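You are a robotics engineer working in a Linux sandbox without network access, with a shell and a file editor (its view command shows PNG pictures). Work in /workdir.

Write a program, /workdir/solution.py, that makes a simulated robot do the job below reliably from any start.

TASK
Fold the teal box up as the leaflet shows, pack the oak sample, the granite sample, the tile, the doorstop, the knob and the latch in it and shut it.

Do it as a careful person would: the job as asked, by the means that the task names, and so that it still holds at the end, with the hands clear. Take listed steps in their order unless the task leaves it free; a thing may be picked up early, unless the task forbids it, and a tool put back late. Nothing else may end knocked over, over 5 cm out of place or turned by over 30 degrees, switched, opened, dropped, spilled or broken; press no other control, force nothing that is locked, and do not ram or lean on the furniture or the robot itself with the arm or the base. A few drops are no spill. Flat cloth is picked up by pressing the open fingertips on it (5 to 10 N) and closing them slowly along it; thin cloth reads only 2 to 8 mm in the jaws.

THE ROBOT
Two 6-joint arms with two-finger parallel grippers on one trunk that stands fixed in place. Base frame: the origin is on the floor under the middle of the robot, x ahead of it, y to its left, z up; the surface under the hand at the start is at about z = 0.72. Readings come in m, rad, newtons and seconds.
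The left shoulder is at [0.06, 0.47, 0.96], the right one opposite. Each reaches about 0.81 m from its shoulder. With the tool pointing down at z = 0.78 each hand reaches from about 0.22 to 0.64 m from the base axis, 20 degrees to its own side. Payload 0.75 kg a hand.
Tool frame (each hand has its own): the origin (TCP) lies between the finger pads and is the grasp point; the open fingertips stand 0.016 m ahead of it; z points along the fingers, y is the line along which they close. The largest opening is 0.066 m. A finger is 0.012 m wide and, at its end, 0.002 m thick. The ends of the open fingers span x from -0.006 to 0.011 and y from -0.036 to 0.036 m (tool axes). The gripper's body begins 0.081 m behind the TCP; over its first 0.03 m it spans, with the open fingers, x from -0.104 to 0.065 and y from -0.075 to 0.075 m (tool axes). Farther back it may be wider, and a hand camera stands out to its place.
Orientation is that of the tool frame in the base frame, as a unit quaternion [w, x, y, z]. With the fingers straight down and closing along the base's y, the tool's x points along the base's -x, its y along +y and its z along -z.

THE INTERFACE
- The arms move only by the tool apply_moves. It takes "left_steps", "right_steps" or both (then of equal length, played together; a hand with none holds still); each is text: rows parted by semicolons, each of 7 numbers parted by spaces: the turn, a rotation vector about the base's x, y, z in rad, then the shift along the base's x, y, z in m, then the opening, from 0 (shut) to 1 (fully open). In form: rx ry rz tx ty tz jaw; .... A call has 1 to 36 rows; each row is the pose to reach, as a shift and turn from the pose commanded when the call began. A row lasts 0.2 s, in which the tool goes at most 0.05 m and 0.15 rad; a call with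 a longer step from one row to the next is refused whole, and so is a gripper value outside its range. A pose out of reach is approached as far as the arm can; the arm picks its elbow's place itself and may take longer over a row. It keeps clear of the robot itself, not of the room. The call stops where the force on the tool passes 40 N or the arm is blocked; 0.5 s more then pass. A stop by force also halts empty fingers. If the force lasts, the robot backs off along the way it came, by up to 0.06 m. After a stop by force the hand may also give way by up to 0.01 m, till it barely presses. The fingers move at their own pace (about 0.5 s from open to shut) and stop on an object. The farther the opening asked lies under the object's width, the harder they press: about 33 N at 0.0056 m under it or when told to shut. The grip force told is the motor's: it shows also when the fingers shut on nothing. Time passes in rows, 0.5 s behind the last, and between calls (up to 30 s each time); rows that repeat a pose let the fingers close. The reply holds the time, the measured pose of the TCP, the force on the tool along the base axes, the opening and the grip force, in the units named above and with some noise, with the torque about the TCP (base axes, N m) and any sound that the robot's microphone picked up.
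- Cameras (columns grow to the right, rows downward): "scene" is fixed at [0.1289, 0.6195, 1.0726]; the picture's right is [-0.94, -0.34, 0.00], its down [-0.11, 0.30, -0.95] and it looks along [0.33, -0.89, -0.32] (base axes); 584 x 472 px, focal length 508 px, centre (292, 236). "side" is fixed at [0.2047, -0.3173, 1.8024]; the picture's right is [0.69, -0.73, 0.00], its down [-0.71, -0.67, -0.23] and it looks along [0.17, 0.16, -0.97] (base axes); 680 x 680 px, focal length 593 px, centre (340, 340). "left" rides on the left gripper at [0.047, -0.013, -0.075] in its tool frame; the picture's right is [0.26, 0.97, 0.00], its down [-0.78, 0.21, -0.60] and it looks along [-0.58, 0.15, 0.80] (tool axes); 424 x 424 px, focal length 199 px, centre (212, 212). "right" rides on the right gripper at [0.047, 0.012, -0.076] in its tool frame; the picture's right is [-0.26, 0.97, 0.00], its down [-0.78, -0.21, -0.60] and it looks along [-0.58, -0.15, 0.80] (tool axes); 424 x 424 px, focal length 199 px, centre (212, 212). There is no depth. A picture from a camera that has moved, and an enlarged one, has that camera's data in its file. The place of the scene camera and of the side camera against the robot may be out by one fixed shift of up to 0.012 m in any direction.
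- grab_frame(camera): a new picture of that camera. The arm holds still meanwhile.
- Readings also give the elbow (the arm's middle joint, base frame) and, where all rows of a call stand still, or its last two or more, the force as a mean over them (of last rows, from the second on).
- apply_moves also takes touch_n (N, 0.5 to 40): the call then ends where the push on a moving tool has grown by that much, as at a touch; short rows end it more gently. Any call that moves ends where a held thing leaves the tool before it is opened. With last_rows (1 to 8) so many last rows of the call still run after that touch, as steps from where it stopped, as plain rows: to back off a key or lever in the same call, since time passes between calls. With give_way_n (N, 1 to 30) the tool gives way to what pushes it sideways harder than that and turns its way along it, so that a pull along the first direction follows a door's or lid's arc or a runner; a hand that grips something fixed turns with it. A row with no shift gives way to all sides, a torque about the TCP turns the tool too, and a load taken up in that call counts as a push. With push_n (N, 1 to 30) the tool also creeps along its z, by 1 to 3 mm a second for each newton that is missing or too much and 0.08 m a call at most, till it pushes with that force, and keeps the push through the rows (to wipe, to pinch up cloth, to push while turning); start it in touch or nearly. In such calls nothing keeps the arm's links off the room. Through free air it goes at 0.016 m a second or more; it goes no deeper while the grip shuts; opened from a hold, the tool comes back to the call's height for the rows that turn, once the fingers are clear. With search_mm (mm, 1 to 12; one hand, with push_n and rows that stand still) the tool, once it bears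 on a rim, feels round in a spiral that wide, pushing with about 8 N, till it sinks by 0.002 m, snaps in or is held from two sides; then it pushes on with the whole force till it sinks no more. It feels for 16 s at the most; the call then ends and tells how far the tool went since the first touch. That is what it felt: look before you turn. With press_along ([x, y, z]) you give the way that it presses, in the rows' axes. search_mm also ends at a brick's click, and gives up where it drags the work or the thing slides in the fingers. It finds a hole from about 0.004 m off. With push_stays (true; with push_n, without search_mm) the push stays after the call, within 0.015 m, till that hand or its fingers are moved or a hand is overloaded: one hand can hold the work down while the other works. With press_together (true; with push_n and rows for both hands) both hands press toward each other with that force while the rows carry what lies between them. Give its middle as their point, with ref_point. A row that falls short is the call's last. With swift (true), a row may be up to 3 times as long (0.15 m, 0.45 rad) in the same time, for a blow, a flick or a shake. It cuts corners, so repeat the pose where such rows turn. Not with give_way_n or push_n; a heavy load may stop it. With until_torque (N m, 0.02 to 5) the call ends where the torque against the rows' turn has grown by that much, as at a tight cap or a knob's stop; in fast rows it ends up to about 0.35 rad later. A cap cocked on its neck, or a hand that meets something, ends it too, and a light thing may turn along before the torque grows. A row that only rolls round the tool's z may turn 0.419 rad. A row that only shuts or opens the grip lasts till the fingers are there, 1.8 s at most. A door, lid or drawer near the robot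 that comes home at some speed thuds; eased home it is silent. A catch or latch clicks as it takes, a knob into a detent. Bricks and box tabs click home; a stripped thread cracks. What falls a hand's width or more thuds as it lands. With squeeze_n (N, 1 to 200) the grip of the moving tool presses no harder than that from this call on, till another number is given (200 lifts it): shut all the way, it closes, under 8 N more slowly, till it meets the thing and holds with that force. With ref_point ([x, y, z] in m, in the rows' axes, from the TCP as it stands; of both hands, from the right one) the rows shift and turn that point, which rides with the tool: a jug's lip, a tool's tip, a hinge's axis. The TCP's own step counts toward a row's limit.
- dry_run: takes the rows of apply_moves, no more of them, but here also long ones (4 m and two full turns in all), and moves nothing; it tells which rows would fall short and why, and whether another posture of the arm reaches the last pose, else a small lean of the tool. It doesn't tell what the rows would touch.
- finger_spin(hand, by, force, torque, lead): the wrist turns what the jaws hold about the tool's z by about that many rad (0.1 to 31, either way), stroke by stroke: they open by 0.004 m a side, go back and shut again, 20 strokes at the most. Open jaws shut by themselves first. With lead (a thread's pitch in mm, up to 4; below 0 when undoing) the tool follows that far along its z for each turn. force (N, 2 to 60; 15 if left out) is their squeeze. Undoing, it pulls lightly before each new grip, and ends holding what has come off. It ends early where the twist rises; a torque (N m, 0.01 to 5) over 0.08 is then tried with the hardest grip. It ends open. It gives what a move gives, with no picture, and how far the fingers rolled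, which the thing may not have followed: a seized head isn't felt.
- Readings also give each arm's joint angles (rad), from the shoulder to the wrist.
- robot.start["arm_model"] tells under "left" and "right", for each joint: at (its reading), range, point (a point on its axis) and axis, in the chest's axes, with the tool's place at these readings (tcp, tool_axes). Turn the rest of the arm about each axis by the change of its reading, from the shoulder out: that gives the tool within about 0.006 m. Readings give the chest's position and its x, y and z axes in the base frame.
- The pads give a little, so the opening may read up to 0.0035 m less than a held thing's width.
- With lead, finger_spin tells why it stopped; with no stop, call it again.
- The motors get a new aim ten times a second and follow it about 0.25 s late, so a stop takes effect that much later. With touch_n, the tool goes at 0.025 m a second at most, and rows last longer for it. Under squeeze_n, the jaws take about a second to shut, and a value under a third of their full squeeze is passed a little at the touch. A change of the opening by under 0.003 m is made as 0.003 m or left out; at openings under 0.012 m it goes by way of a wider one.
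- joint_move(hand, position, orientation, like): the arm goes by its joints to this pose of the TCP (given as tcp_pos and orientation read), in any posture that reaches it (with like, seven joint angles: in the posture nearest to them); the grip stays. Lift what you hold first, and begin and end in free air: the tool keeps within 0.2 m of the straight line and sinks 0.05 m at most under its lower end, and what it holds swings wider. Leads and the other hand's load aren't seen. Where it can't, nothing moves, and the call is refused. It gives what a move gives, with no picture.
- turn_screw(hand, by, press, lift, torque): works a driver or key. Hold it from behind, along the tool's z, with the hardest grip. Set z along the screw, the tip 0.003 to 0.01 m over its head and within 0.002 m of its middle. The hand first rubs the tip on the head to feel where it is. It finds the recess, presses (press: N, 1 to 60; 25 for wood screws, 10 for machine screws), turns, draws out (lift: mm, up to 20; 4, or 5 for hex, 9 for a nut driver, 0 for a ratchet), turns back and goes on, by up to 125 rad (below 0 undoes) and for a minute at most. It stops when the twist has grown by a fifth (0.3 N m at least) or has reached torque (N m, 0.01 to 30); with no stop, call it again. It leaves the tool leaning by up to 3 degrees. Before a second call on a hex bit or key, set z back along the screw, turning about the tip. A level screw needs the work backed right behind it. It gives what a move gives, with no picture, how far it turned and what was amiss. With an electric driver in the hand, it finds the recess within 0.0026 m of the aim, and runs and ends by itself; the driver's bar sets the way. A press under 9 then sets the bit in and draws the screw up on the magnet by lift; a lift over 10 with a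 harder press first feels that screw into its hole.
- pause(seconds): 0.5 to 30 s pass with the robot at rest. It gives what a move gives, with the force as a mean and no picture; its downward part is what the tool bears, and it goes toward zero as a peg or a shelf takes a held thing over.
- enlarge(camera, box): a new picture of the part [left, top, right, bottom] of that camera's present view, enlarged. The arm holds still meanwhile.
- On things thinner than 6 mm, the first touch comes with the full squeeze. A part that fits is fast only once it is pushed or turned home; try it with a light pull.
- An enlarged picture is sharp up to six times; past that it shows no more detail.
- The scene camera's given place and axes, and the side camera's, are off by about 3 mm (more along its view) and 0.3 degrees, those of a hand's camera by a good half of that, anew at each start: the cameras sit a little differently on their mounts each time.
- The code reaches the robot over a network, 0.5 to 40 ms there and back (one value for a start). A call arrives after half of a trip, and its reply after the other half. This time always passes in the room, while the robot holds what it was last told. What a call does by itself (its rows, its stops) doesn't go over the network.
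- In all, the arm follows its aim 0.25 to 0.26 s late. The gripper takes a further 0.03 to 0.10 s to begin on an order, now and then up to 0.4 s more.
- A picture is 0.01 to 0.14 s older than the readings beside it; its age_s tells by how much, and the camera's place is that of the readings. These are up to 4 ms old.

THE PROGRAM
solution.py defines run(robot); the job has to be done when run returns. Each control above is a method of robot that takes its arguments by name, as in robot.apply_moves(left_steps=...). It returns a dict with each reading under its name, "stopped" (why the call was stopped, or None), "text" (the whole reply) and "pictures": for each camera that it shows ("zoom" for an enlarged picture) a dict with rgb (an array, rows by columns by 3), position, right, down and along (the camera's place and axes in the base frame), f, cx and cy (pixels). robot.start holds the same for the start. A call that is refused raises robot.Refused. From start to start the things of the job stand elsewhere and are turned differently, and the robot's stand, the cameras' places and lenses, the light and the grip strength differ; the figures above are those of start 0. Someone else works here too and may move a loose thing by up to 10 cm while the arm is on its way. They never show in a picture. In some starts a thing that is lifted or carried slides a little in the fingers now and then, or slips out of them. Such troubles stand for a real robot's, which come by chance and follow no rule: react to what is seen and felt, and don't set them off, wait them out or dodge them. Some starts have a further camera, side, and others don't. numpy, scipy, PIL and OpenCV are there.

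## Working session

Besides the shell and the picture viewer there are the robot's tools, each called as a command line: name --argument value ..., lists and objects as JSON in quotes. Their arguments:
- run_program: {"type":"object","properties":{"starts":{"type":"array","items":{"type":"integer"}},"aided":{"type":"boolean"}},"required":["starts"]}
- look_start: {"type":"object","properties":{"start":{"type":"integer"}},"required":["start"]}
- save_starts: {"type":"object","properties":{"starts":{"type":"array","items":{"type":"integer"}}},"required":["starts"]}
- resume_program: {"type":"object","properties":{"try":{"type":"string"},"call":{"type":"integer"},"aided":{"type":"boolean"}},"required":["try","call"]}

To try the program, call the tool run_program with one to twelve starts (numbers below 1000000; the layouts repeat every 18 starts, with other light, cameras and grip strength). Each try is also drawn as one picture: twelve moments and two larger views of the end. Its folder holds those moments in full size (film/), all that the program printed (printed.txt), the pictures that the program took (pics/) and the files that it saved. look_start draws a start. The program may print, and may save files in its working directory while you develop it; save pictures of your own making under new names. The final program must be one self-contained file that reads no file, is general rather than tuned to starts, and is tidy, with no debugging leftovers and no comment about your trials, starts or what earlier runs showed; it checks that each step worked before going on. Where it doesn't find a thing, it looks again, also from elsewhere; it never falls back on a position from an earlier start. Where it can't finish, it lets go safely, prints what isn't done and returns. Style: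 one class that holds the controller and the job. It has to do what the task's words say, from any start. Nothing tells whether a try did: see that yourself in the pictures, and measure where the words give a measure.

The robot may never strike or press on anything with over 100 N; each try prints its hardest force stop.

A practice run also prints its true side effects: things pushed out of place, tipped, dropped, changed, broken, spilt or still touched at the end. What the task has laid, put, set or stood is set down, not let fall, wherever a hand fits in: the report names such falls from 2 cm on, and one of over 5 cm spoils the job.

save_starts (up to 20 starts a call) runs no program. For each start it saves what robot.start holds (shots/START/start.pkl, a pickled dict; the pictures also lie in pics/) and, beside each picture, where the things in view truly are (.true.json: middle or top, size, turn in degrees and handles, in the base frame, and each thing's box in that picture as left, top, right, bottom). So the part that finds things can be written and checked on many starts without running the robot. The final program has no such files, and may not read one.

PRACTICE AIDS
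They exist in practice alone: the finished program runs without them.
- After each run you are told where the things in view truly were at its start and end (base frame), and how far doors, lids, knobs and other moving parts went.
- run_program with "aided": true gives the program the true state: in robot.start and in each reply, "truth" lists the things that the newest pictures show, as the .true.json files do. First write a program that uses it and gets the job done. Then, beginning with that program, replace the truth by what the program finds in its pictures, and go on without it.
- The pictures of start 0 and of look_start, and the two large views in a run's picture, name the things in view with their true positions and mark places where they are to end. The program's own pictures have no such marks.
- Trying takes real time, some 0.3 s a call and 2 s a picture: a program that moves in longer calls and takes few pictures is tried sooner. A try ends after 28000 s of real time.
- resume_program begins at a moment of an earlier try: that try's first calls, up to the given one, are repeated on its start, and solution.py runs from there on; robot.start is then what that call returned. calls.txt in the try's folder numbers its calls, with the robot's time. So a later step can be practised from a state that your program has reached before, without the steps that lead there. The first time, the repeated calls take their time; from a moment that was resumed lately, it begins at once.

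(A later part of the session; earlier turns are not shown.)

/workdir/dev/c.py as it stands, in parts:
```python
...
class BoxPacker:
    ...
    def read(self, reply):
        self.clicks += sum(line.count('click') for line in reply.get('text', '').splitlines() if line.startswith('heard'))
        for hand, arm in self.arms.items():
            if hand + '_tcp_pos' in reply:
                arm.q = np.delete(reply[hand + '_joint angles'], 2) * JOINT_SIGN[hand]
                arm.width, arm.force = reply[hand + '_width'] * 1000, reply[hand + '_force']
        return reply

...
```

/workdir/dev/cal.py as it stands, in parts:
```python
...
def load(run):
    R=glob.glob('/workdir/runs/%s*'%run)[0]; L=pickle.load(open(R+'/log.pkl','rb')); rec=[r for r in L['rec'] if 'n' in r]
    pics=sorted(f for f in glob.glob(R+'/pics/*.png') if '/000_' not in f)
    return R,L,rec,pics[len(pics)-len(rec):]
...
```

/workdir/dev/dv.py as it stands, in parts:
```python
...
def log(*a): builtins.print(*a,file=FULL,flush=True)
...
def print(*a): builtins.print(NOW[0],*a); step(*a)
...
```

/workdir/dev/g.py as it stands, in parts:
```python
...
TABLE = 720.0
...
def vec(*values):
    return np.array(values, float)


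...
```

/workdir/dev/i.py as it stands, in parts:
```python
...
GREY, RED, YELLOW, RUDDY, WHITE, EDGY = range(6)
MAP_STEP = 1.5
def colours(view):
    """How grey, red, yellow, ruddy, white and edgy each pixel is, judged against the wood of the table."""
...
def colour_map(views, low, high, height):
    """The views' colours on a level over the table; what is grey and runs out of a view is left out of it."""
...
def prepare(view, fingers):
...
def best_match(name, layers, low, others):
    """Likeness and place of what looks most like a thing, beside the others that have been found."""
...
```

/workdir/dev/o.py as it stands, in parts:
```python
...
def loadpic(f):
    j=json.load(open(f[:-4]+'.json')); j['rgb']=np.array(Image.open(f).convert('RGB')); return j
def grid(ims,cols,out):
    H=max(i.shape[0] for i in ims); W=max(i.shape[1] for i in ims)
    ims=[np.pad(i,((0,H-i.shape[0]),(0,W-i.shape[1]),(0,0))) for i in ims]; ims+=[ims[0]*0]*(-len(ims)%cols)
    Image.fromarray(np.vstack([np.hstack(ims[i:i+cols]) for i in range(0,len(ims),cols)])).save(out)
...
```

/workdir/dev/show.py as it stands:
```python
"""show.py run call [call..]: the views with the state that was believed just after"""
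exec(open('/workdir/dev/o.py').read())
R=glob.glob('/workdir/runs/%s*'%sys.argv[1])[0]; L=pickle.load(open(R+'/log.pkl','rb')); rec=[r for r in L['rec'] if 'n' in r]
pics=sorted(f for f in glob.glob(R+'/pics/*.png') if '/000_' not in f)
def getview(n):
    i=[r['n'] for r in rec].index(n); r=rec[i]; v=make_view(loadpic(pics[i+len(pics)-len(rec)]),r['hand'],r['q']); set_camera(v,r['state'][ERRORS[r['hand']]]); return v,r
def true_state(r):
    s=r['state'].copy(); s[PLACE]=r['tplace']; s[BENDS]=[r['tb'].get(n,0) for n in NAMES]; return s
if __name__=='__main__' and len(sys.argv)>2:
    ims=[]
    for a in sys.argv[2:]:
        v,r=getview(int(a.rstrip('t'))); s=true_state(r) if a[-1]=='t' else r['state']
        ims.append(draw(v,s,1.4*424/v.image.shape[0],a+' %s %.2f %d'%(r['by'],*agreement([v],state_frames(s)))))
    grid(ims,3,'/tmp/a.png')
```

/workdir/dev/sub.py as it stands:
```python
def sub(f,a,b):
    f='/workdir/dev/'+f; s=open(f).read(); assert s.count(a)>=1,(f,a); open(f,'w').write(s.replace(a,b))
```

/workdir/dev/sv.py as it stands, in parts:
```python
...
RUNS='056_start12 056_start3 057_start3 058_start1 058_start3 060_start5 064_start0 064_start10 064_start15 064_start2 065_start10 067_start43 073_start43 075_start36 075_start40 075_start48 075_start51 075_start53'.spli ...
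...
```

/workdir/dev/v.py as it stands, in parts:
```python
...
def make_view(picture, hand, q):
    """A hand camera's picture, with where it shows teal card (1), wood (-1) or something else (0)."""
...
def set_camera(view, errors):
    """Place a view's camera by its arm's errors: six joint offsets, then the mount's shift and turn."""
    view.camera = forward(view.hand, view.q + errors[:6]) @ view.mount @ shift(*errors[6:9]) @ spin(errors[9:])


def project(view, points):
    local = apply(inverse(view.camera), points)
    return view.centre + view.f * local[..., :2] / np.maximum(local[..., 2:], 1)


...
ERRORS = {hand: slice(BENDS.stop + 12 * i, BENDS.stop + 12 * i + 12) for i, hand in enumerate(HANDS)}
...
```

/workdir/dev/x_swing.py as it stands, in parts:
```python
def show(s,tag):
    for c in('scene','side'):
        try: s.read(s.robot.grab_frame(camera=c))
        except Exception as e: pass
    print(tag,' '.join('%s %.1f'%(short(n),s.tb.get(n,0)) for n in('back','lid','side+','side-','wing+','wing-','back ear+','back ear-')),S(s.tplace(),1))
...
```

```bash
cd /workdir/runs; for r in 060_start5 064_start2 064_start10 067_start43 075_start40 075_start53 058_start3; do echo "-- $r"; awk '/^== .* raise_front/{f=1} /^== .* curl_rim/{f=0} f' $r/full.txt | grep -v "^==" | tail -14 | head -12 | sed 's/ F\[[^]]*\]//' | cut -c1-120; done
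```

```text
-- 060_start5
   332 glance by[1.0 0.0 0.2] err[3.3 2.8 -0.0] be+ 93/90
    333 r move w31.1 e[0 0 0] box[-4 -2 0 0] 
    334 r jaws 0 w4.1 e[2 0 6] box[-1 2 -1 0] rim 13
    335 r move w2.4 e[1 1 -0] box[-3 -5 -1 1] front 41 rim 4
    336 r jaws 10 w10.3 e[1 1 -0] box[-4 -8 -1 2] front 31 rim 2
    337 r move w10.3 e[1 1 0] box[-4 -16 -1 1] 
    338 r jaws 0 w2.7 e[1 -1 2] box[-3 -13 -1 0] front 38 rim 5
    339 r move w3.5 e[2 3 8] box[-3 -13 -1 0] front 73 rim 12
    340 r wait w3.5 e[2 1 8] box[-3 -13 -1 0] 
    341 r move w2.4 e[1 -1 3] box[-2 -13 -1 0] front 43 rim 6
    342 r jaws 30 w30.5 e[2 0 3] box[-2 -13 -1 0] front 42 rim 0
    343 r move w30.5 e[-3 1 -1] box[-2 -13 -1 0] 
-- 064_start2
   385 glance by[0.7 -0.6 -0.1] err[0.5 2.9 -0.4] 
    386 r move w30.0 e[0 0 0] box[-1 -3 0 0] 
    387 r jaws 0 w4.2 e[2 1 5] box[1 1 -1 0] front 22 rim 16
    388 r move w2.2 e[0 1 1] box[-2 -4 -1 0] front 40 rim 5
    389 r jaws 10 w10.4 e[-1 1 2] box[-2 -9 -1 2] front 30 rim 3
    390 r move w10.4 e[-1 1 2] box[-2 -15 -1 1] 
    391 r jaws 0 w2.5 e[-1 0 4] box[-1 -13 0 0] front 37 rim 7
    392 r move w3.8 e[0 6 10] box[-1 -13 -1 0] front 69 rim 16
    393 r wait w3.8 e[1 4 10] box[-1 -13 -1 0] 
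    394 r move w2.7 e[0 2 4] box[-1 -13 -1 0] front 39 rim 12
    395 r jaws 30 w29.5 e[0 1 1] box[-1 -13 -1 0] rim 4
    396 r move w29.5 e[0 0 -2] box[-1 -13 -1 0] 
-- 064_start10
   290 glance by[0.1 0.3 -0.0] err[-5.1 4.6 0.3] 
    293 r move w30.7 e[0 0 1] box[4 -5 0 0] 
    294 r jaws 0 w6.0 e[1 -1 -0] box[5 -4 0 0] front 16 rim 15 inner 9
    295 r move w2.5 e[0 -1 -1] box[4 -9 0 0] front 39 rim 5 inner 1
    296 r jaws 10 w10.5 e[0 -2 -2] box[4 -13 0 1] front 30 rim 2
    297 r move w10.5 e[0 -2 -1] box[4 -21 0 1] 
    298 r jaws 0 w3.5 e[1 -3 0] box[5 -19 0 0] front 33 rim 6
    299 r move w5.0 e[1 2 7] box[5 -19 0 0] front 67 rim 14 inner 3
    300 r wait w5.0 e[1 2 7] box[5 -19 0 0] 
    301 r move w3.2 e[2 0 2] box[5 -17 0 0] front 39 rim 6 inner 1
    302 r jaws 30 w30.2 e[1 1 0] box[5 -16 0 0] front 37 rim 0
    303 r move w30.2 e[-2 2 -0] box[5 -16 0 0] 
-- 067_start43
   292 glance by[0.2 -0.2 0.1] err[-8.1 1.3 0.1] be+ 93/90
    294 r move w31.9 e[1 1 -0] box[8 -2 0 0] 
    295 r jaws 0 w5.3 e[2 0 3] box[9 1 0 0] front 22 rim 12 inner 6
    296 r move w2.5 e[0 0 -2] box[7 -5 1 1] front 41 rim 4 inner 1
    297 r jaws 10 w10.4 e[0 0 -1] box[7 -9 1 2] front 30 rim 2
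    298 r move w10.4 e[1 0 -0] box[8 -17 1 2] 
    299 r jaws 0 w3.1 e[1 0 -0] box[8 -15 1 0] front 38 rim 4
    300 r move w3.9 e[3 1 6] box[8 -15 1 0] front 74 rim 9
    301 r wait w3.9 e[2 0 6] box[8 -15 1 0] 
    302 r move w2.8 e[1 -1 2] box[8 -15 1 0] front 44 rim 4
    303 r jaws 30 w29.7 e[1 0 1] box[7 -13 1 0] front 42 rim 1
    304 r move w29.7 e[-3 -1 -4] box[7 -13 1 0] 
-- 075_start40
   309 glance by[-1.7 -0.0 0.1] err[-0.5 0.8 0.5] fe- 92/89
    312 r move w30.6 e[1 1 1] box[1 -1 0 0] 
    313 r jaws 0 w6.6 e[1 0 0] box[-1 1 0 0] front 17 rim 14 inner 8
    314 r move w2.4 e[1 1 0] box[1 -2 0 0] front 42 rim 2 inner 1
    315 r jaws 10 w10.6 e[1 1 1] box[1 -5 0 2] front 32
    316 r move w10.6 e[1 1 1] box[0 -13 0 1] 
    317 r jaws 0 w3.1 e[1 0 2] box[0 -11 0 0] front 37
    318 r move w4.4 e[1 3 7] box[0 -11 0 0] front 75 rim 7
    319 r wait w4.2 e[2 3 7] box[0 -11 0 0] 
    320 r move w3.1 e[1 0 2] box[0 -11 0 0] front 42 rim 2
    321 r jaws 30 w29.9 e[1 2 -0] box[0 -11 0 0] 
    322 r move w29.9 e[-2 -1 -0] box[0 -11 0 0] 
-- 075_start53
   284 glance by[0.1 -0.2 0.0] err[-3.1 0.3 0.1] fe- 91/88 fe+ 93/89
    287 r move w30.6 e[0 1 1] box[3 -1 0 0] 
    288 r jaws 0 w5.8 e[1 -1 1] box[3 0 0 0] rim 14 front 18 inner 6
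    289 r move w2.2 e[1 1 0] box[2 -3 0 0] rim 2 front 42 inner 1
    290 r jaws 10 w10.4 e[1 0 1] box[2 -7 0 2] front 31
    291 r move w10.4 e[0 0 -1] box[2 -15 0 1] 
    292 r jaws 0 w3.2 e[0 -2 -0] box[2 -14 0 0] rim 4 front 34
    293 r move w3.2 e[4 -1 9] box[4 -10 -1 0] front 79
    294 r wait w2.9 e[3 -3 8] box[4 -10 -1 0] front 82
    295 r move w2.5 e[5 1 5] box[5 -9 -1 0] front 46
    296 r jaws 30 w30.2 e[0 1 -0] box[5 -9 -1 0] rim 1
    297 r move w30.2 e[-2 2 -3] box[5 -9 -1 0] 
-- 058_start3
   305 glance by[0.1 1.3 -0.1] err[-10.2 0.3 -0.2] be- 94/91 be+ 94/90
    307 r move w30.9 e[-1 0 1] box[10 -2 0 0] 
    308 r jaws 0 w5.8 e[0 -1 1] box[10 0 0 0] front 18 rim 14 inner 8
    309 r move w2.5 e[0 0 -0] box[10 -5 0 0] front 40 rim 4 inner 1
    310 r jaws 10 w10.6 e[0 -1 0] box[10 -9 0 2] front 30 rim 2
    311 r move w10.5 e[0 2 1] box[10 -15 0 1] 
    312 r jaws 0 w3.2 e[0 0 1] box[10 -14 0 0] front 35 rim 6
    313 r move w4.3 e[1 3 7] box[10 -14 0 0] front 69 rim 13 fe- 85 s- 82
    314 r wait w4.3 e[0 3 7] box[10 -14 0 0] 
    315 r move w3.0 e[0 0 2] box[10 -14 0 0] front 41 rim 6
    316 r jaws 30 w30.0 e[0 0 1] box[10 -14 0 0] front 39 rim 0
    317 r move w30.0 e[-2 1 -0] box[10 -14 0 0] 
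```

```bash
cd /workdir/dev; sed -n 1,60p g.py | cut -c1-200; grep -n "def facing" -A8 g.py; sed -n 212,262p g.py
```

```text
import collections
import contextlib
import itertools
from types import SimpleNamespace

import cv2
import numpy as np
from scipy.spatial import cKDTree
from scipy.spatial.transform import Rotation

# Lengths are in mm and angles in degrees; joint angles alone are in radians.
HANDS = ('left', 'right')
TABLE = 720.0
OPEN = 65.9
BASE = np.eye(4)
MOST_TRIES = 8


def vec(*values):
    return np.array(values, float)


def shift(x=0.0, y=0.0, z=0.0):
    frame = np.eye(4)
    frame[:3, 3] = x, y, z
    return frame


def spin(rotvec):
    frame = np.eye(4)
    frame[:3, :3] = Rotation.from_rotvec(rotvec).as_matrix()
    return frame


def turn(axis, degrees):
    """Turn about 'x', 'y' or 'z'; an array of angles gives an array of frames."""
    angle = np.radians(degrees)
    i, j = {'x': (1, 2), 'y': (2, 0), 'z': (0, 1)}[axis]
    frame = np.zeros(np.shape(angle) + (4, 4)) + np.eye(4)
    frame[..., i, i] = frame[..., j, j] = np.cos(angle)
    frame[..., j, i] = np.sin(angle)
    frame[..., i, j] = -np.sin(angle)
    return frame


def inverse(frame):
    return np.linalg.inv(frame)


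def apply(frame, points):
    return points @ np.swapaxes(frame[..., :3, :3], -1, -2) + (frame[..., None, :3, 3] if np.ndim(points) > 1 else frame[..., :3, 3])


def turn_between(a, b):
    return Rotation.from_matrix(b[:3, :3] @ a[:3, :3].T).as_rotvec()


def gap(a, b):
    """Distance and angle between two frames."""
    return np.linalg.norm(b[:3, 3] - a[:3, 3]), np.degrees(np.linalg.norm(turn_between(a, b)))
249:def facing(hinge, angle, out, along=0.0, off=0.0):
250-    """Hand that points at a hinge from `angle`, its tips `out` from it and `off` to the outer side."""
251-    return hinge @ turn('y', -angle) @ shift(out, along, -off) @ turn('y', -90) @ turn('z', 90)
252-
253-
254-def along_outline(outline, step, height):
255-    edges = [np.linspace(a, b, int(np.linalg.norm(b - a) / step) + 1, endpoint=False)
256-             for a, b in zip(outline, np.roll(outline, -1, 0))]
257-    return np.insert(np.concatenate(edges), 2, height, axis=1)


PANELS = make_panels()
EARS = ('front ear-', 'back ear-', 'front ear+', 'back ear+')
SIDES, WINGS = ('side-', 'side+'), ('wing+', 'wing-')
TIPPED = 15.0  # an ear that stands this far off the table can be held by its edges
RAISED = 14.0  # a wall that stands this far off the table can be held by its faces
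HANDLE = 33.0  # how far from its hinge a side wall is held to slide the box
LOCKED = {'front': 89.5, 'rim': 81, 'inner': 98, 'side+': 89, 'side-': 89}
SHUT = {'back': 90, 'lid': 92, 'tuck': 87, 'wing+': 88, 'wing-': 88}
# Rolling the front wall in: the outer fingertip's y and z, the hand's lean, its opening and its push.
ROLLING = ((190, 35, 55, 50, 0), (125, 33, 55, 50, 0), (105.5, 39.3, 55, 50, (0, -3, 0)), (105.5, 39.3, 35, 47, (0, -2, -2)),
           (105.5, 39.3, 15, 47, 4), (105, 28, 10, 44, 5), (105, 20, 4, 39, 5), (104, 15, -4, 29, 3), (103.5, 15, -3, 20, 0),
           (103, 17, 2, 10, 0))
# Swinging the lid over: the bends of the back wall and the lid, where the fingertip pushes, and from which angle.
SWINGING = ((8, 0, 215, 50), (8, 0, 165, 50), (25, 0, 165, 50), (50, 0, 165, 55), (70, 0, 165, 60), (90, 0, 165, 65),
            (90, 20, 165, 65), (90, 37, 165, 65), (90, 54, 165, 65), (90, 60, 165, 65), (90, 66, 165, 66))
# Tucking in: the lid's bend (beyond its rest, and at least), the fingertip's place on it, the lean, and the gap.
FORK = 45.0
FORKING = ((0, 0, 182, 35, 40), (1, 0, 182, 35, 1), (3, 0, 146, 35, 1), (0, 75, 144, 35, 1), (0, 81, 144, 35, 1),
           (0, 82, 150, 20, 1), (0, 86, 160, 0, 1), (0, 90, 165, -5, 1))


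def folded(bends):
    """For each panel, the frame that takes its flat outline to where these bends put it."""
    frames = {}
    for name, panel in PANELS.items():
        own = panel.hinge @ turn('y', -bends.get(name, 0.0)) @ panel.unhinge
        frames[name] = frames[panel.parent] @ own if panel.parent else own
    return frames


def crease(name, bends):
    """Frame of a panel's hinge, fixed to its parent."""
    return folded(bends)[PANELS[name].parent] @ PANELS[name].hinge


def facing(hinge, angle, out, along=0.0, off=0.0):
    """Hand that points at a hinge from `angle`, its tips `out` from it and `off` to the outer side."""
    return hinge @ turn('y', -angle) @ shift(out, along, -off) @ turn('y', -90) @ turn('z', 90)


def along_outline(outline, step, height):
    edges = [np.linspace(a, b, int(np.linalg.norm(b - a) / step) + 1, endpoint=False)
             for a, b in zip(outline, np.roll(outline, -1, 0))]
    return np.insert(np.concatenate(edges), 2, height, axis=1)


def rim_points(bends, step=20.0):
    """Points all round every panel, in the box's frame."""
    return np.concatenate([apply(frame, along_outline(PANELS[name].outline, step, CARD / 2))
```

```bash
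cd /workdir/dev; sed -n 180,211p g.py; ./fl 075_start51 "671 pack" "776 bend" 150 | grep -v "move w6" | cut -c1-150 | tail -62
```

```text
def make_panels():
    """Each panel's parent, its hinge (x outward, z up) and its outline, all in the flat blank."""
    def whole(half):
        return half + [(-x, y) for x, y in half[::-1]]

    def hinge(x, y, heading):
        return shift(x, y, CARD / 2) @ turn('z', heading)

    panels = {
        'floor': (None, np.eye(4), whole([(96.5, -101.5), (96.5, 101.5)])),
        'front': ('floor', hinge(0, 101.5, 90), whole([(96.5, 101.5), (98, 107), (98, 150.5)])),
        'rim': ('front', hinge(0, 150.5, 90), whole([(93.8, 150.5), (93.8, 157.3)])),
        'inner': ('rim', hinge(0, 157.3, 90),
                  whole([(93.8, 157.3), (91, 203.5), (71, 203.5), (69, 206.3), (38, 206.3), (36, 203.5)])),
        'back': ('floor', hinge(0, -101.5, -90), whole([(96.3, -151), (96.3, -101.5)])),
        'lid': ('back', hinge(0, -151, -90), whole([(92.5, -344), (92.5, -151)])),
        'tuck': ('lid', hinge(0, -343, -90), whole([(75.5, -385), (86, -343)]))}
    for mark, k in (('+', 1), ('-', -1)):
        def half(outline):
            return [(k * x, y) for x, y in outline[::k]]
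        panels['side' + mark] = ('floor', hinge(k * 96.5, 0, 90 - 90 * k),
                                 half([(96.5, -99), (145.5, -99), (145.5, 99), (96.5, 99)]))
        panels['front ear' + mark] = ('side' + mark, hinge(k * 122, 98.2, 90),
                                      half([(100, 98.2), (143.7, 98.2), (143.7, 136.5), (134.5, 157), (100, 157)]))
        panels['back ear' + mark] = ('side' + mark, hinge(k * 122, -98.2, -90),
                                     half([(100, -155), (134.3, -155), (143.5, -135.5), (143.5, -98.2), (100, -98.2)]))
        panels['wing' + mark] = ('lid', hinge(k * 91, -255, 90 - 90 * k),
                                 half([(91, -337.5), (133, -321.5), (133, -202), (122, -181), (114, -170.5),
                                       (107, -164), (100, -160), (91, -157.5)]))
    return {name: SimpleNamespace(parent=parent, hinge=frame, unhinge=inverse(frame), outline=np.array(outline, float))
            for name, (parent, frame, outline) in panels.items()}
== 671 pack 
675 spot tile by[-0.8 -0.1 -3.3] err[0.8 0.2 -0.7]
681 l jaws 0 w41.3 e[0 2 -1] F[-1 0 5] box[0 -2 0 0] 
682 l move w41.3 e[2 2 -1] F[1 0 -5] box[0 -2 0 0] 
688 l move w41.3 e[0 -1 2] F[6 -10 -4] box[0 -2 0 0] 
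689 l move w41.3 e[-2 1 -2] F[-3 9 5] box[0 -2 0 0] 
690 l jaws 50 w50.4 e[-1 2 -2] F[1 -2 1] box[-4 -2 0 0] 
691 l move w50.4 e[-2 -4 4] F[0 0 -4] box[-4 -2 0 0]  tile(-51 -54)
671 pack  tile:l[1 0 -1] w41.3 | 
== 691 pack 
695 spot knob by[4.0 -5.7 0.0] err[4.7 -5.5 -15.0]
703 l jaws 0 w27.8 e[4 1 2] F[-3 2 5] box[-4 -2 0 0] 
704 l move w27.8 e[-4 2 -6] F[6 -4 -6] box[-4 -2 0 0] 
709 l move w27.8 e[0 0 -0] F[3 -9 -5] box[-4 -2 0 0] 
710 l move w27.8 e[1 -1 1] F[-5 9 9] box[-4 -2 0 0] 
711 l jaws 36 w36.9 e[1 -1 1] F[1 -1 1] box[-4 -2 0 0] 
712 l move w36.9 e[-2 3 1] F[3 -7 -3] box[-4 -2 0 0]  knob(47 -12)
691 pack  knob:l[5 -5] w27.8 | 
== 712 pack 
716 spot oak sample by[-0.4 -0.4 1.3] err[0.2 1.1 2.3]
REACH ["left hand out of reach, approached as far as the arm can: row 1 (row 1: the arm would meet the robot's body; short by 0.005 m and 0.017 rad
723 l jaws 0 w41.1 e[1 1 -1] F[2 -1 3] box[-4 -2 0 0] 
724 l move w41.1 e[5 -6 5] F[0 0 -4] box[-4 -2 0 0] 
731 l move w41.1 e[-1 2 0] F[0 0 -3] box[-4 -2 0 0] 
732 l move w41.1 e[-2 2 3] F[-4 7 14] box[-4 -2 0 0] 
733 l jaws 50 w49.9 e[-2 2 3] F[1 -1 -1] box[-4 -2 0 0] 
734 l move w49.9 e[-2 0 2] F[0 1 -3] box[-4 -2 0 0] 
712 pack  oak :l[0 1 2] w41.1 | 
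== 734 pack 
738 spot oak sample by[-3.0 3.4 1.1] err[0.0 1.4 1.1]
743 l jaws 0 w41.1 e[-1 0 -0] F[-2 4 3] box[-4 -2 0 0] 
744 l move w41.1 e[-2 2 -1] F[0 0 -4] box[-4 -2 0 0] 
748 l move w41.1 e[0 -1 1] F[0 0 -4] box[-4 -2 0 0] 
749 l move w41.1 e[-1 1 -1] F[-1 3 5] box[-4 -2 0 0] 
750 l jaws 50 w50.2 e[-1 0 -1] F[0 -1 0] box[-4 -2 0 0] 
751 l move w50.2 e[-2 0 2] F[0 1 -4] box[-4 -2 0 0] 
734 pack  oak :l[0 1 1] w41.1 | 
== 751 pack 
755 spot oak sample by[-0.3 1.9 0.7] err[2.7 1.9 0.7]
762 l jaws 0 w41.1 e[0 2 -1] F[0 0 4] box[-4 -2 0 0] 
763 l move w41.1 e[-1 2 -0] F[-1 1 -4] box[-4 -2 0 0] 
768 l move w41.1 e[0 0 3] F[2 -2 -3] box[-4 -2 0 0] 
769 l move w41.1 e[0 1 -1] F[-6 7 6] box[-4 -2 0 0] 
770 l jaws 50 w49.9 e[-1 0 -1] F[0 0 -0] box[-3 1 0 0]  door(55 -63)
771 l move w49.9 e[0 2 3] F[1 -1 -3] box[-3 1 0 0]  oak (51 50)
776 survey at[342 -17 0] by[-3 3 0] err[0.4 1.7 0.2] agree[0.98 0.98] be+ 94/91 fe- 93/90 be- 95/92
751 pack  oak :l[3 2 1] w41.1 | 
== 776 bend_wing w+
```

```bash
cd /workdir/dev; cat i.py; grep -n "^KINDS" -B12 -A22 g.py | cut -c1-190 | tail -40
```

```text
# ---------------------------------------------------------------- seeing the things and the leaflet
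GREY, RED, YELLOW, RUDDY, WHITE, EDGY = range(6)
MAP_STEP = 1.5


def colours(view):
    """How grey, red, yellow, ruddy, white and edgy each pixel is, judged against the wood of the table."""
    logs = np.log(view.image + 8)
    wood = np.median(logs[view.shows < 0], axis=0) if (view.shows < 0).sum() > 2000 else np.log((200, 162, 120))
    red, green, blue = np.moveaxis(logs - wood, -1, 0)
    u, v = red - green, green - blue
    grey = np.clip((-1.5 * u - 2.2 * v - 0.35) / 0.3, 0, 1) * (u > -0.5)
    slope = np.linalg.norm(np.gradient(logs, axis=(0, 1)), axis=0).max(2)
    layers = [grey, (u - 0.75 * v - 0.15) / 0.2, (v - 1.45 * u - 0.2) / 0.25 * (v > 0), (u - 0.6 * v - 0.01) / 0.06,
              grey * np.clip((green + 0.25) / 0.2, 0, 1)]
    return [(np.clip(layer, 0, 1) * (view.shows <= 0)).astype(np.float32) for layer in layers] \
        + [np.clip(slope / 0.06, 0, 1).astype(np.float32)]


def patch(layer, weight, length, width, middle=(0, 0), round_=False, margin=9.0):
    """Points that should have a colour, and points round them that should not: x, y, layer, weight."""
    points = grid_of(*(np.arange(-60, 61, 3.0),) * 2)
    beyond = np.linalg.norm(points, axis=1) - length / 2 if round_ else (np.abs(points) - (length / 2, width / 2)).max(1)
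    parts = ((points[beyond < -0.5], weight), (points[(beyond > 0.5) & (beyond < margin)], -weight))
    return np.concatenate([np.c_[part + middle, np.tile((layer, share / len(part)), (len(part), 1))] for part, share in parts])


def contour(weight, outline):
    points = along_outline(outline, 3, EDGY)
    return np.c_[points, np.full(len(points), weight / len(points))]


# What each thing looks like from above, and at which height that is best seen. A good match scores about one.
LABEL = (26, 10, (11.5, -13))
LOOKS = {'tile': (14, np.r_[patch(RED, 1.2, 60, 42), patch(RED, -0.1, *LABEL, margin=4)]),
         'granite sample': (9, patch(GREY, 1, 60, 42)),
         'doorstop': (9, patch(GREY, 1.1, 44, 44, round_=True)),
         'latch': (9, np.r_[patch(GREY, 0.9, 54, 18, (-7, 0)), patch(YELLOW, 0.35, 8, 44, (23, 0))]),
         'knob': (13, patch(YELLOW, 1.35, 32, 32, round_=True)),
         'oak sample': (18, np.r_[patch(WHITE, 0.5, *LABEL, margin=6), patch(RUDDY, 0.4, 60, 42), patch(RED, -0.8, 60, 42),
                                  contour(0.35, oblong(60, 42))])}
LIKE_ENOUGH = 0.6


def colour_map(views, low, high, height):
    """The views' colours on a level over the table; what is grey and runs out of a view is left out of it."""
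    cells = np.stack(np.meshgrid(*(np.arange(a, b, MAP_STEP) for a, b in zip(low, high)), TABLE + height), -1)[:, :, 0]
    total, weights = np.zeros((6, *cells.shape[:2]), np.float32), np.full(cells.shape[:2], 1e-9, np.float32)
    for view in views:
        pixels = project(view, cells)
        layers = np.array([pick(layer, pixels) for layer in view.colours])
        known = pick(view.known, pixels)
        down = view.camera[:3, 3] - cells
        known *= (down[..., 2] / np.linalg.norm(down, axis=-1)) ** 6
        total += layers * known
        weights += known
    return total / np.maximum(weights, 0.05)


def prepare(view, fingers):
    view.colours, view.fingers = colours(view), fingers
    other = (view.colours[GREY] + view.colours[YELLOW] > 0.5) | fingers
    other = cv2.morphologyEx(other.astype(np.uint8), cv2.MORPH_OPEN, np.ones((3, 3)))
    labels = cv2.connectedComponents(np.pad(other, 1, constant_values=1))[1][1:-1, 1:-1]
    view.known = cv2.erode((labels != 1).astype(np.float32), np.ones((5, 5)), borderValue=0)
    return view


def likeness(layers, low, look, places):
    scores = np.zeros(len(places))
    for layer in np.unique(look[:, 2]).astype(int):
        part = look[look[:, 2] == layer]
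        for rows in np.array_split(np.arange(len(places)), len(places) // 4000 + 1):
            points = apply(on_table(places[rows]), part[:, :3] * (1, 1, 0))
            scores[rows] += pick(layers[layer], (points[..., :2] - low) / MAP_STEP) @ part[:, 3]
    return scores


def best_match(name, layers, low, others):
    """Likeness and place of what looks most like a thing, beside the others that have been found."""
    look = LOOKS[name][1]
    marks = cv2.blur(layers[int(look[0, 2])], (7, 7))[::4, ::4]
    seeds = np.argwhere(marks > 0.45)[:, ::-1] * 4 * MAP_STEP + low
    for other, place in others.items():
        local = apply(inverse(on_table(place)), np.insert(seeds, 2, 0, 1))[:, :2]
        seeds = seeds[np.abs(local / KINDS[other].outline.max(0)).max(1) > 1]
    if len(seeds) == 0:
        return 0.0, vec(0, 0, 0)
    turns = [0] if KINDS[name].round else range(0, 360, 15)
    middle = look[(look[:, 2] == look[0, 2]) & (look[:, 3] > 0)][:, :2].mean(0)
    places = np.concatenate([np.c_[seeds - turn('z', yaw)[:2, :2] @ middle, [yaw] * len(seeds)] for yaw in turns])
    for step in (2.0, 0.7):
        place = places[likeness(layers, low, look, places).argmax()]
        places = place + step * grid_of(range(-4, 5), range(-4, 5), range(-8, 9, 2) if len(turns) > 1 else [0])
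    scores = likeness(layers, low, look, places)
    return scores.max(), places[scores > scores.max() - 0.01].mean(0)


def find_things(views, names, low, high):
    """Places of those of these things that are seen within a part of the table; the best matches are taken first."""
    maps = {height: colour_map(views, low, high, height) for height in {LOOKS[name][0] for name in names}}
    found = {}
    for _ in names:
        matches = {name: best_match(name, maps[LOOKS[name][0]], low, found) for name in names if name not in found}
        name = max(matches, key=lambda name: matches[name][0])
        if matches[name][0] < LIKE_ENOUGH:
            break
        found[name] = matches[name][1]
    return found


def find_leaflet(views):
    """Frame of the middle of the leaflet's foot, and how well the pictures bear it out."""
    sheet = grid_of(range(8, 130, 30), range(-195, 196, 26))
    beside = np.r_[grid_of([-10, -25], range(-195, 196, 13)), grid_of([8, 38, 68], [-245, -235, -225, 225, 235, 245])]
    points = np.r_[sheet, beside]
    points = np.c_[points, np.maximum(points[:, 0], 0) / 0.73]
    weights = np.r_[np.ones(len(sheet)), -np.ones(len(beside))] / len(sheet)
    places = grid_of(range(450, 800, 15), range(-500, 400, 25), range(-30, 31, 6))
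    for step in (1.0, 0.3, None):
        scores = 0
        for view in views:
            merit = view.colours[WHITE] - 0.5 * (view.shows < 0)
            scores = scores + pick(merit, project(view, apply(on_table(places), points))) @ weights
        place = places[scores.argmax()]
        if step:
            places = place + step * grid_of(range(-15, 16, 5), range(-32, 33, 8), range(-6, 7, 2))
    return place, scores.max()


# Which hand looks at which point of the table, in one round of a search after the other.
SEARCH_SPOTS = ((('left', 300, 150), ('left', 450, 150), ('left', 600, 150)),
                (('left', 370, 280), ('left', 530, 280), ('right', 300, -120), ('right', 450, -120), ('right', 600, -120)),
                (('left', 230, 100), ('left', 370, 20), ('left', 530, 20), ('left', 680, 200), ('right', 520, -330)))
TABLE_CORNER, TABLE_STEP = vec(0, -1000), 5


def table_map(views):
    """For each spot of the table's level, how far it lies within the table's edge."""
    cells = np.stack(np.meshgrid(np.arange(0, 1000, TABLE_STEP), np.arange(-1000, 700, TABLE_STEP), TABLE), -1)[:, :, 0]
    votes = 0
    for view in views:
        top = np.where(view.fingers, 0, np.where((view.shows != 0) & (view.colours[YELLOW] < 0.3), 1, -1.5))
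        down = view.camera[:3, 3] - cells
        votes = votes + pick(top.astype(np.float32), project(view, cells)) * (down[..., 2] / np.linalg.norm(down, axis=-1)) ** 2
    mask = cv2.morphologyEx((votes > 0.15).astype(np.uint8), cv2.MORPH_OPEN, np.ones((9, 9)))
    parts = cv2.findContours(mask, cv2.RETR_EXTERNAL, cv2.CHAIN_APPROX_SIMPLE)[0]
    outline = np.concatenate([part for part in parts if cv2.contourArea(part) > 0.2 * max(map(cv2.contourArea, parts))])
    mask = cv2.fillConvexPoly(np.zeros_like(mask), cv2.convexHull(outline), 1)
    return TABLE_STEP * (cv2.distanceTransform(mask, cv2.DIST_L2, 5) - cv2.distanceTransform(1 - mask, cv2.DIST_L2, 5))
274-
275-
276-def kind(outline, height, width, slots, hold=0.0, ends=(), skews=(14, 26), domed=False, squeeze=25):
277-    """A thing's grips are its turn in the hand, its width there, and how far askew the jaws may come to it."""
278-    round_ = len(outline) > 4
279-    grips = [(0, width, np.arange(0, 360, 20))] if round_ \
280-        else [(about, width, np.r_[0, skews, np.negative(skews)]) for about in (0, 180)] + [(about, 60, vec(0)) for about in ends]
281-    return SimpleNamespace(outline=outline, height=height, slots=slots, hold=hold, round=round_, grips=grips,
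282-                           domed=domed, squeeze=squeeze, radius=np.linalg.norm(outline, axis=1).max())
283-
284-
285-BLOCK = kind(oblong(60, 42), 18, 42, ((-50, 44), (-50, -56), (50, 44)), ends=(90, 270))
286:KINDS = {'oak sample': BLOCK, 'granite sample': BLOCK, 'tile': BLOCK,
287-         'doorstop': kind(disc(44), 22, 44, ((52, -62),), domed=True), 'knob': kind(disc(32), 22, 32, ((52, -14),), squeeze=10),
288-         'latch': kind(oblong(69, 44), 20, 20, ((0, -6),), hold=-8.0, skews=(14, 26, 38, 48))}
289-LEANS = vec(0, 10, 20, 30, 40, 50, 54)
290-DEPTHS = vec(0, 1, 2, 3.5, 4.5, 5.5, -4)  # how far past a thing's middle the hand goes at each lean
291-HOVER = 70.0
292-
293-
294-def stowed(name, spots):
295-    """Whether a thing at these spots of the box lies in the tray, clear of where the lid's flaps come down."""
296-    x, y, _ = np.moveaxis(apply(on_table(spots), np.insert(KINDS[name].outline, 2, 0, 1)), -1, 0)
297-    return np.all((np.abs(x) < 85) & (y < 85) & (y > -105), axis=-1)
```

```bash
cd /workdir/dev; cat > t11.py <<'E'
exec(open('/workdir/dev/show.py').read().split("if __name__")[0])
ns=[r['n'] for r in rec if r['n']<=int(sys.argv[2])]
st=[r for r in rec if r['n']>int(sys.argv[2])][0]['state']
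vs=[]
for n in ns:
    v,r=getview(n); set_camera(v,st[ERRORS[v.hand]]); vs.append(prepare(v,L['fingers'][v.hand]))
low,high=vec(150,-450),vec(800,520)
m=colour_map(vs[1:],low,high,13)
print(rec[-1]['tt'] and {k:v for k,v in [r for r in rec if r['n']<=int(sys.argv[2])][-1]['tt'].items()})
print(best_match('knob',m,low,{}))
cells = np.stack(np.meshgrid(*(np.arange(a, b, MAP_STEP) for a, b in zip(low, high)), TABLE + 13), -1)[:, :, 0]
ims=[(np.stack([m[YELLOW],m[GREY],m[RED]],-1)*255).astype('u1')[::-1]]
for v in vs[-2:]: ims.append(np.clip(cv2.resize(v.image,None,fx=1.5,fy=1.5),0,255).astype('u1'))
grid(ims,3,'/tmp/a.png')
E
python3 t11.py 075_start51 45; cat /tmp/bash_jobs.1000/fed7bb64ed4f/rc
```

```text
{'oak sample': array([210., 167., 132.]), 'granite sample': array([458.,  76., -84.]), 'tile': array([ 440.,  -22., -170.]), 'doorstop': array([232.,   8., -86.]), 'knob': array([ 569.,    3., -165.]), 'latch': array([ 503., -203.,   68.])}
(np.float64(0.8043138511185228), array([415.4, 508.9,   0. ]))cat: /tmp/bash_jobs.1000/fed7bb64ed4f/rc: No such file or directory
```

View /tmp/a.png

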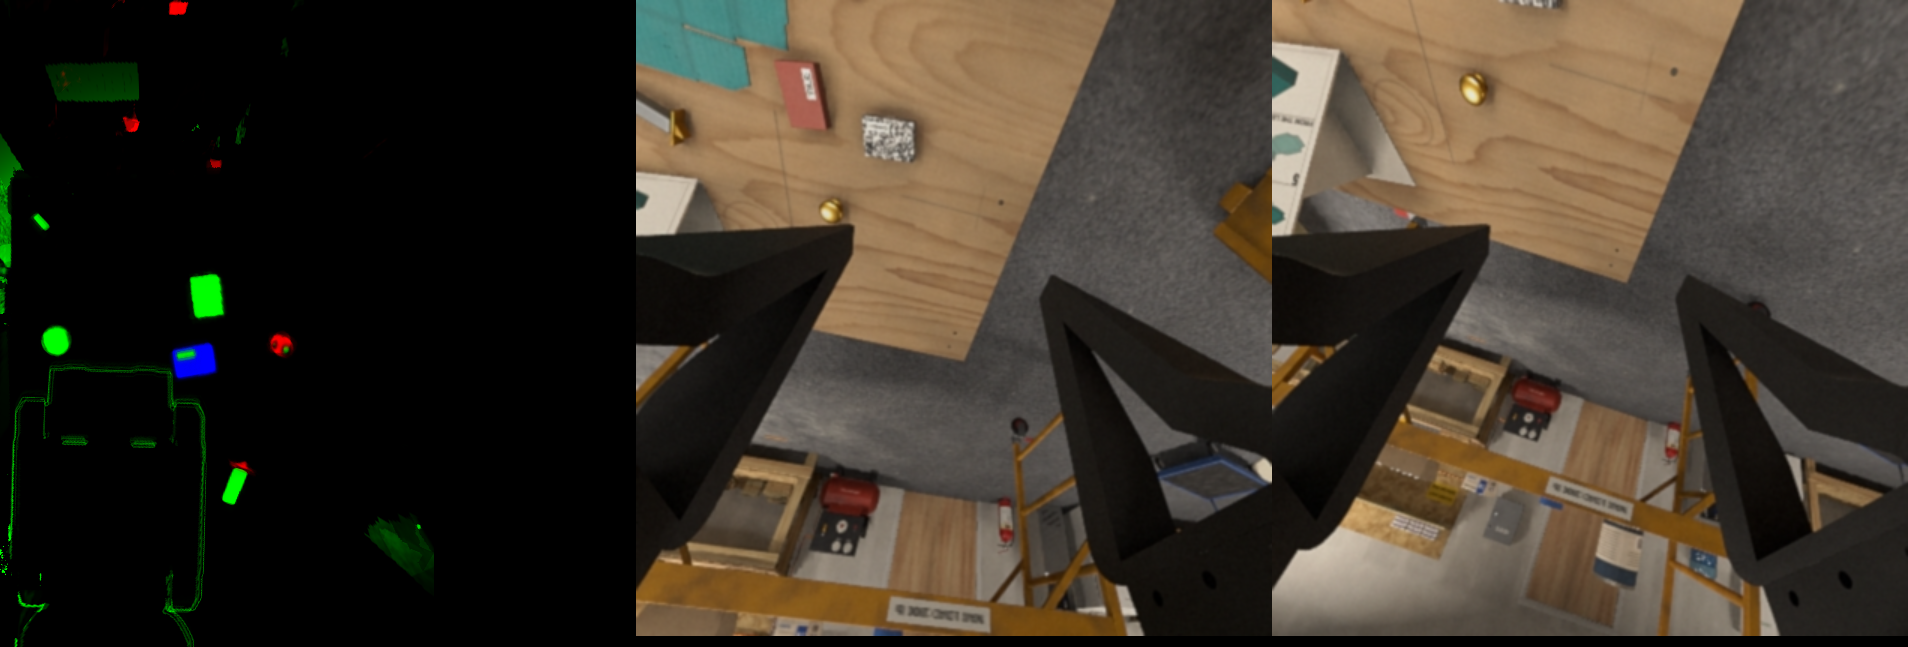

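```bash
cd /workdir/dev; cat > t12.py <<'E'
exec(open('/workdir/dev/sv.py').read())
ims=[]
for run in RUNS+['056_start6','053_start6']:
    R='/workdir/runs/'+run; L=pickle.load(open(R+'/log.pkl','rb')); vs=[r for r in L['rec'] if 'n' in r]
    pics=sorted(f for f in glob.glob(R+'/pics/*.png') if '/000_' not in f); pics=dict(zip([r['n'] for r in vs],pics[len(pics)-len(vs):]))
    for l in open(R+'/full.txt'):
        if ' spot knob' in l:
            n=int(l.split()[0]); r=[x for x in vs if x['n']==n][0]
            v=make_view(loadpic(pics[n]),r['hand'],r['q']); set_camera(v,r['state'][ERRORS[v.hand]]); prepare(v,L['fingers'][v.hand])
            t=r['tt']['knob']; u=project(v,vec(*t[:2],TABLE+13)).astype(int)
            sc,p=best_match('knob',colour_map([v],t[:2]-62,t[:2]+62,13),t[:2]-62,{})
            print(run,n,'%.2f'%sc,p[:2]-t[:2],(r['state'][:2]-r['tplace'][:2]))
            crop=lambda a:cv2.resize(np.pad(a,((50,50),(50,50),(0,0)))[u[1]+10:u[1]+90,u[0]+10:u[0]+90],(200,200),interpolation=cv2.INTER_CUBIC)
            ims.append(np.vstack([crop(v.image).clip(0,255),255*crop(np.stack([v.colours[YELLOW],v.colours[GREY],v.known*0.3],-1)).clip(0,1)]).astype('u1'))
grid(ims,8,'/tmp/a.png')
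E
python3 t12.py
```

```text
057_start3 444 1.06 [-8.8 -3.8] [-5.9 -1.2]
058_start1 326 1.21 [ 2.4 -0.4] [-0.1  1.9]
058_start1 500 1.27 [-3.3 -2. ] [-1.1 -1.3]
058_start3 525 1.11 [-6. -2.] [-9.7 -2.4]
060_start5 458 0.94 [-0.6 -0.4] [2.4 1.3]
064_start10 545 1.02 [-10.4   4. ] [-5.8  4. ]
064_start2 608 1.13 [0.  2.8] [-2.5  0.9]
067_start43 485 1.22 [-5.  -3.3] [-5.   0.6]
075_start40 555 1.09 [ 1. -2.] [0.7 1.8]
075_start48 471 1.02 [2.4 5.3] [9.2 7.4]
075_start51 695 0.77 [ 5.1 -5.8] [4.4 1.9]
075_start53 637 1.00 [-1.1 -2.2] [2.8 1.1]
053_start6 543 1.09 [-2.  -0.3] [-0.3  0.4]
```

View /tmp/a.png

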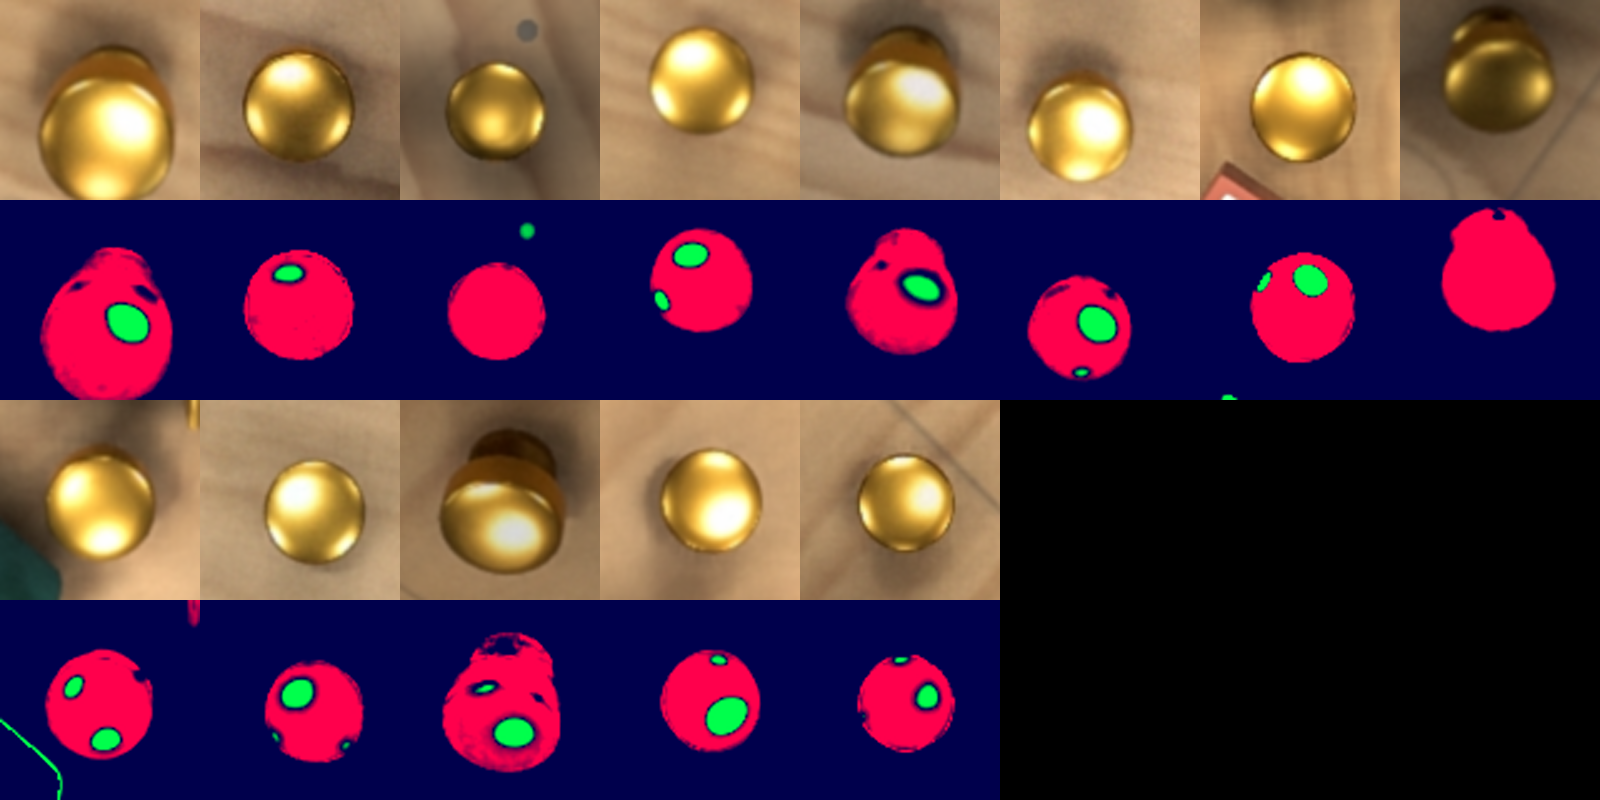

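```bash
cd /workdir/dev; python3 - <<'E'
from sub import sub
sub('i.py',"""    layers = [grey, (u - 0.75 * v - 0.15) / 0.2, (v - 1.45 * u - 0.2) / 0.25 * (v > 0), (u - 0.6 * v - 0.01) / 0.06,
""","""    yellow = (v - 1.45 * u - 0.2) / 0.25 * (v > 0)
    filled = cv2.morphologyEx(yellow, cv2.MORPH_CLOSE, cv2.getStructuringElement(cv2.MORPH_ELLIPSE, (21, 21)))
    yellow = np.where(green > 0.1, filled, yellow)  # brass is white where it gleams
    layers = [grey, (u - 0.75 * v - 0.15) / 0.2, yellow, (u - 0.6 * v - 0.01) / 0.06,
""")
E
sed -i 's/^            print(run,n.*/            print(run,n,*["%.2f"%sc+str(p[:2]-t[:2]-(r["state"][:2]-r["tplace"][:2])*.6) for sc,p in [best_match("knob",colour_map([v],t[:2]-62,t[:2]+62,h),t[:2]-62,{}) for h in (11,13,15)]],-v.camera[2,2].round(2))/' t12.py; python3 t12.py; python3 t11.py 075_start51 45;  cat /tmp/bash_jobs.1000/fed7bb64ed4f/rc
```

```text
057_start3 444 1.22[-6.1 -3.7] 1.23[-4.7 -3.1] 1.23[-3.8 -3. ] 0.41
058_start1 326 1.31[ 2.8 -1.5] 1.30[ 2.4 -1.5] 1.30[ 1.4 -1.9] 0.8
058_start1 500 1.30[-2.6 -1.2] 1.29[-2.6 -1.2] 1.26[-2.6 -1.2] 0.98
058_start3 525 1.29[ 0.5 -0.6] 1.26[-0.2 -0.6] 1.26[-0.6 -0.6] 0.89
060_start5 458 1.16[-3.8 -1.5] 1.16[-2.2 -1.3] 1.16[-0.4 -0.9] 0.4
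064_start10 545 1.28[-7.8  1.6] 1.27[-6.9  1.6] 1.26[-5.8  1.6] 0.69
064_start2 608 1.29[1.7 2.6] 1.29[1.5 2.1] 1.29[1.2 2.1] 0.89
067_start43 485 1.21[-0.3 -2.3] 1.22[-2.  -3.6] 1.21[-3.7 -4.7] 0.41
075_start40 555 1.29[ 1.6 -4. ] 1.30[ 0.9 -3.1] 1.28[ 0.3 -2.4] 0.69
075_start48 471 1.27[-2.8  0.9] 1.25[-2.8  0.9] 1.23[-3.2  1. ] 0.95
075_start51 695 1.02[ 3.8 -8.5] 1.05[ 2.5 -7. ] 1.08[ 0.8 -4.6] 0.25
075_start53 637 1.30[-2.3 -4.1] 1.28[-2.5 -3.2] 1.28[-3.  -2.7] 0.98
053_start6 543 1.27[-1.8 -0.6] 1.25[-1.8 -0.6] 1.24[-1.8 -0.6] 0.95
{'oak sample': array([210., 167., 132.]), 'granite sample': array([458.,  76., -84.]), 'tile': array([ 440.,  -22., -170.]), 'doorstop': array([232.,   8., -86.]), 'knob': array([ 569.,    3., -165.]), 'latch': array([ 503., -203.,   68.])}
(np.float64(0.9730312118112766), array([570.6,   3.2,   0. ]))cat: /tmp/bash_jobs.1000/fed7bb64ed4f/rc: No such file or directory
```

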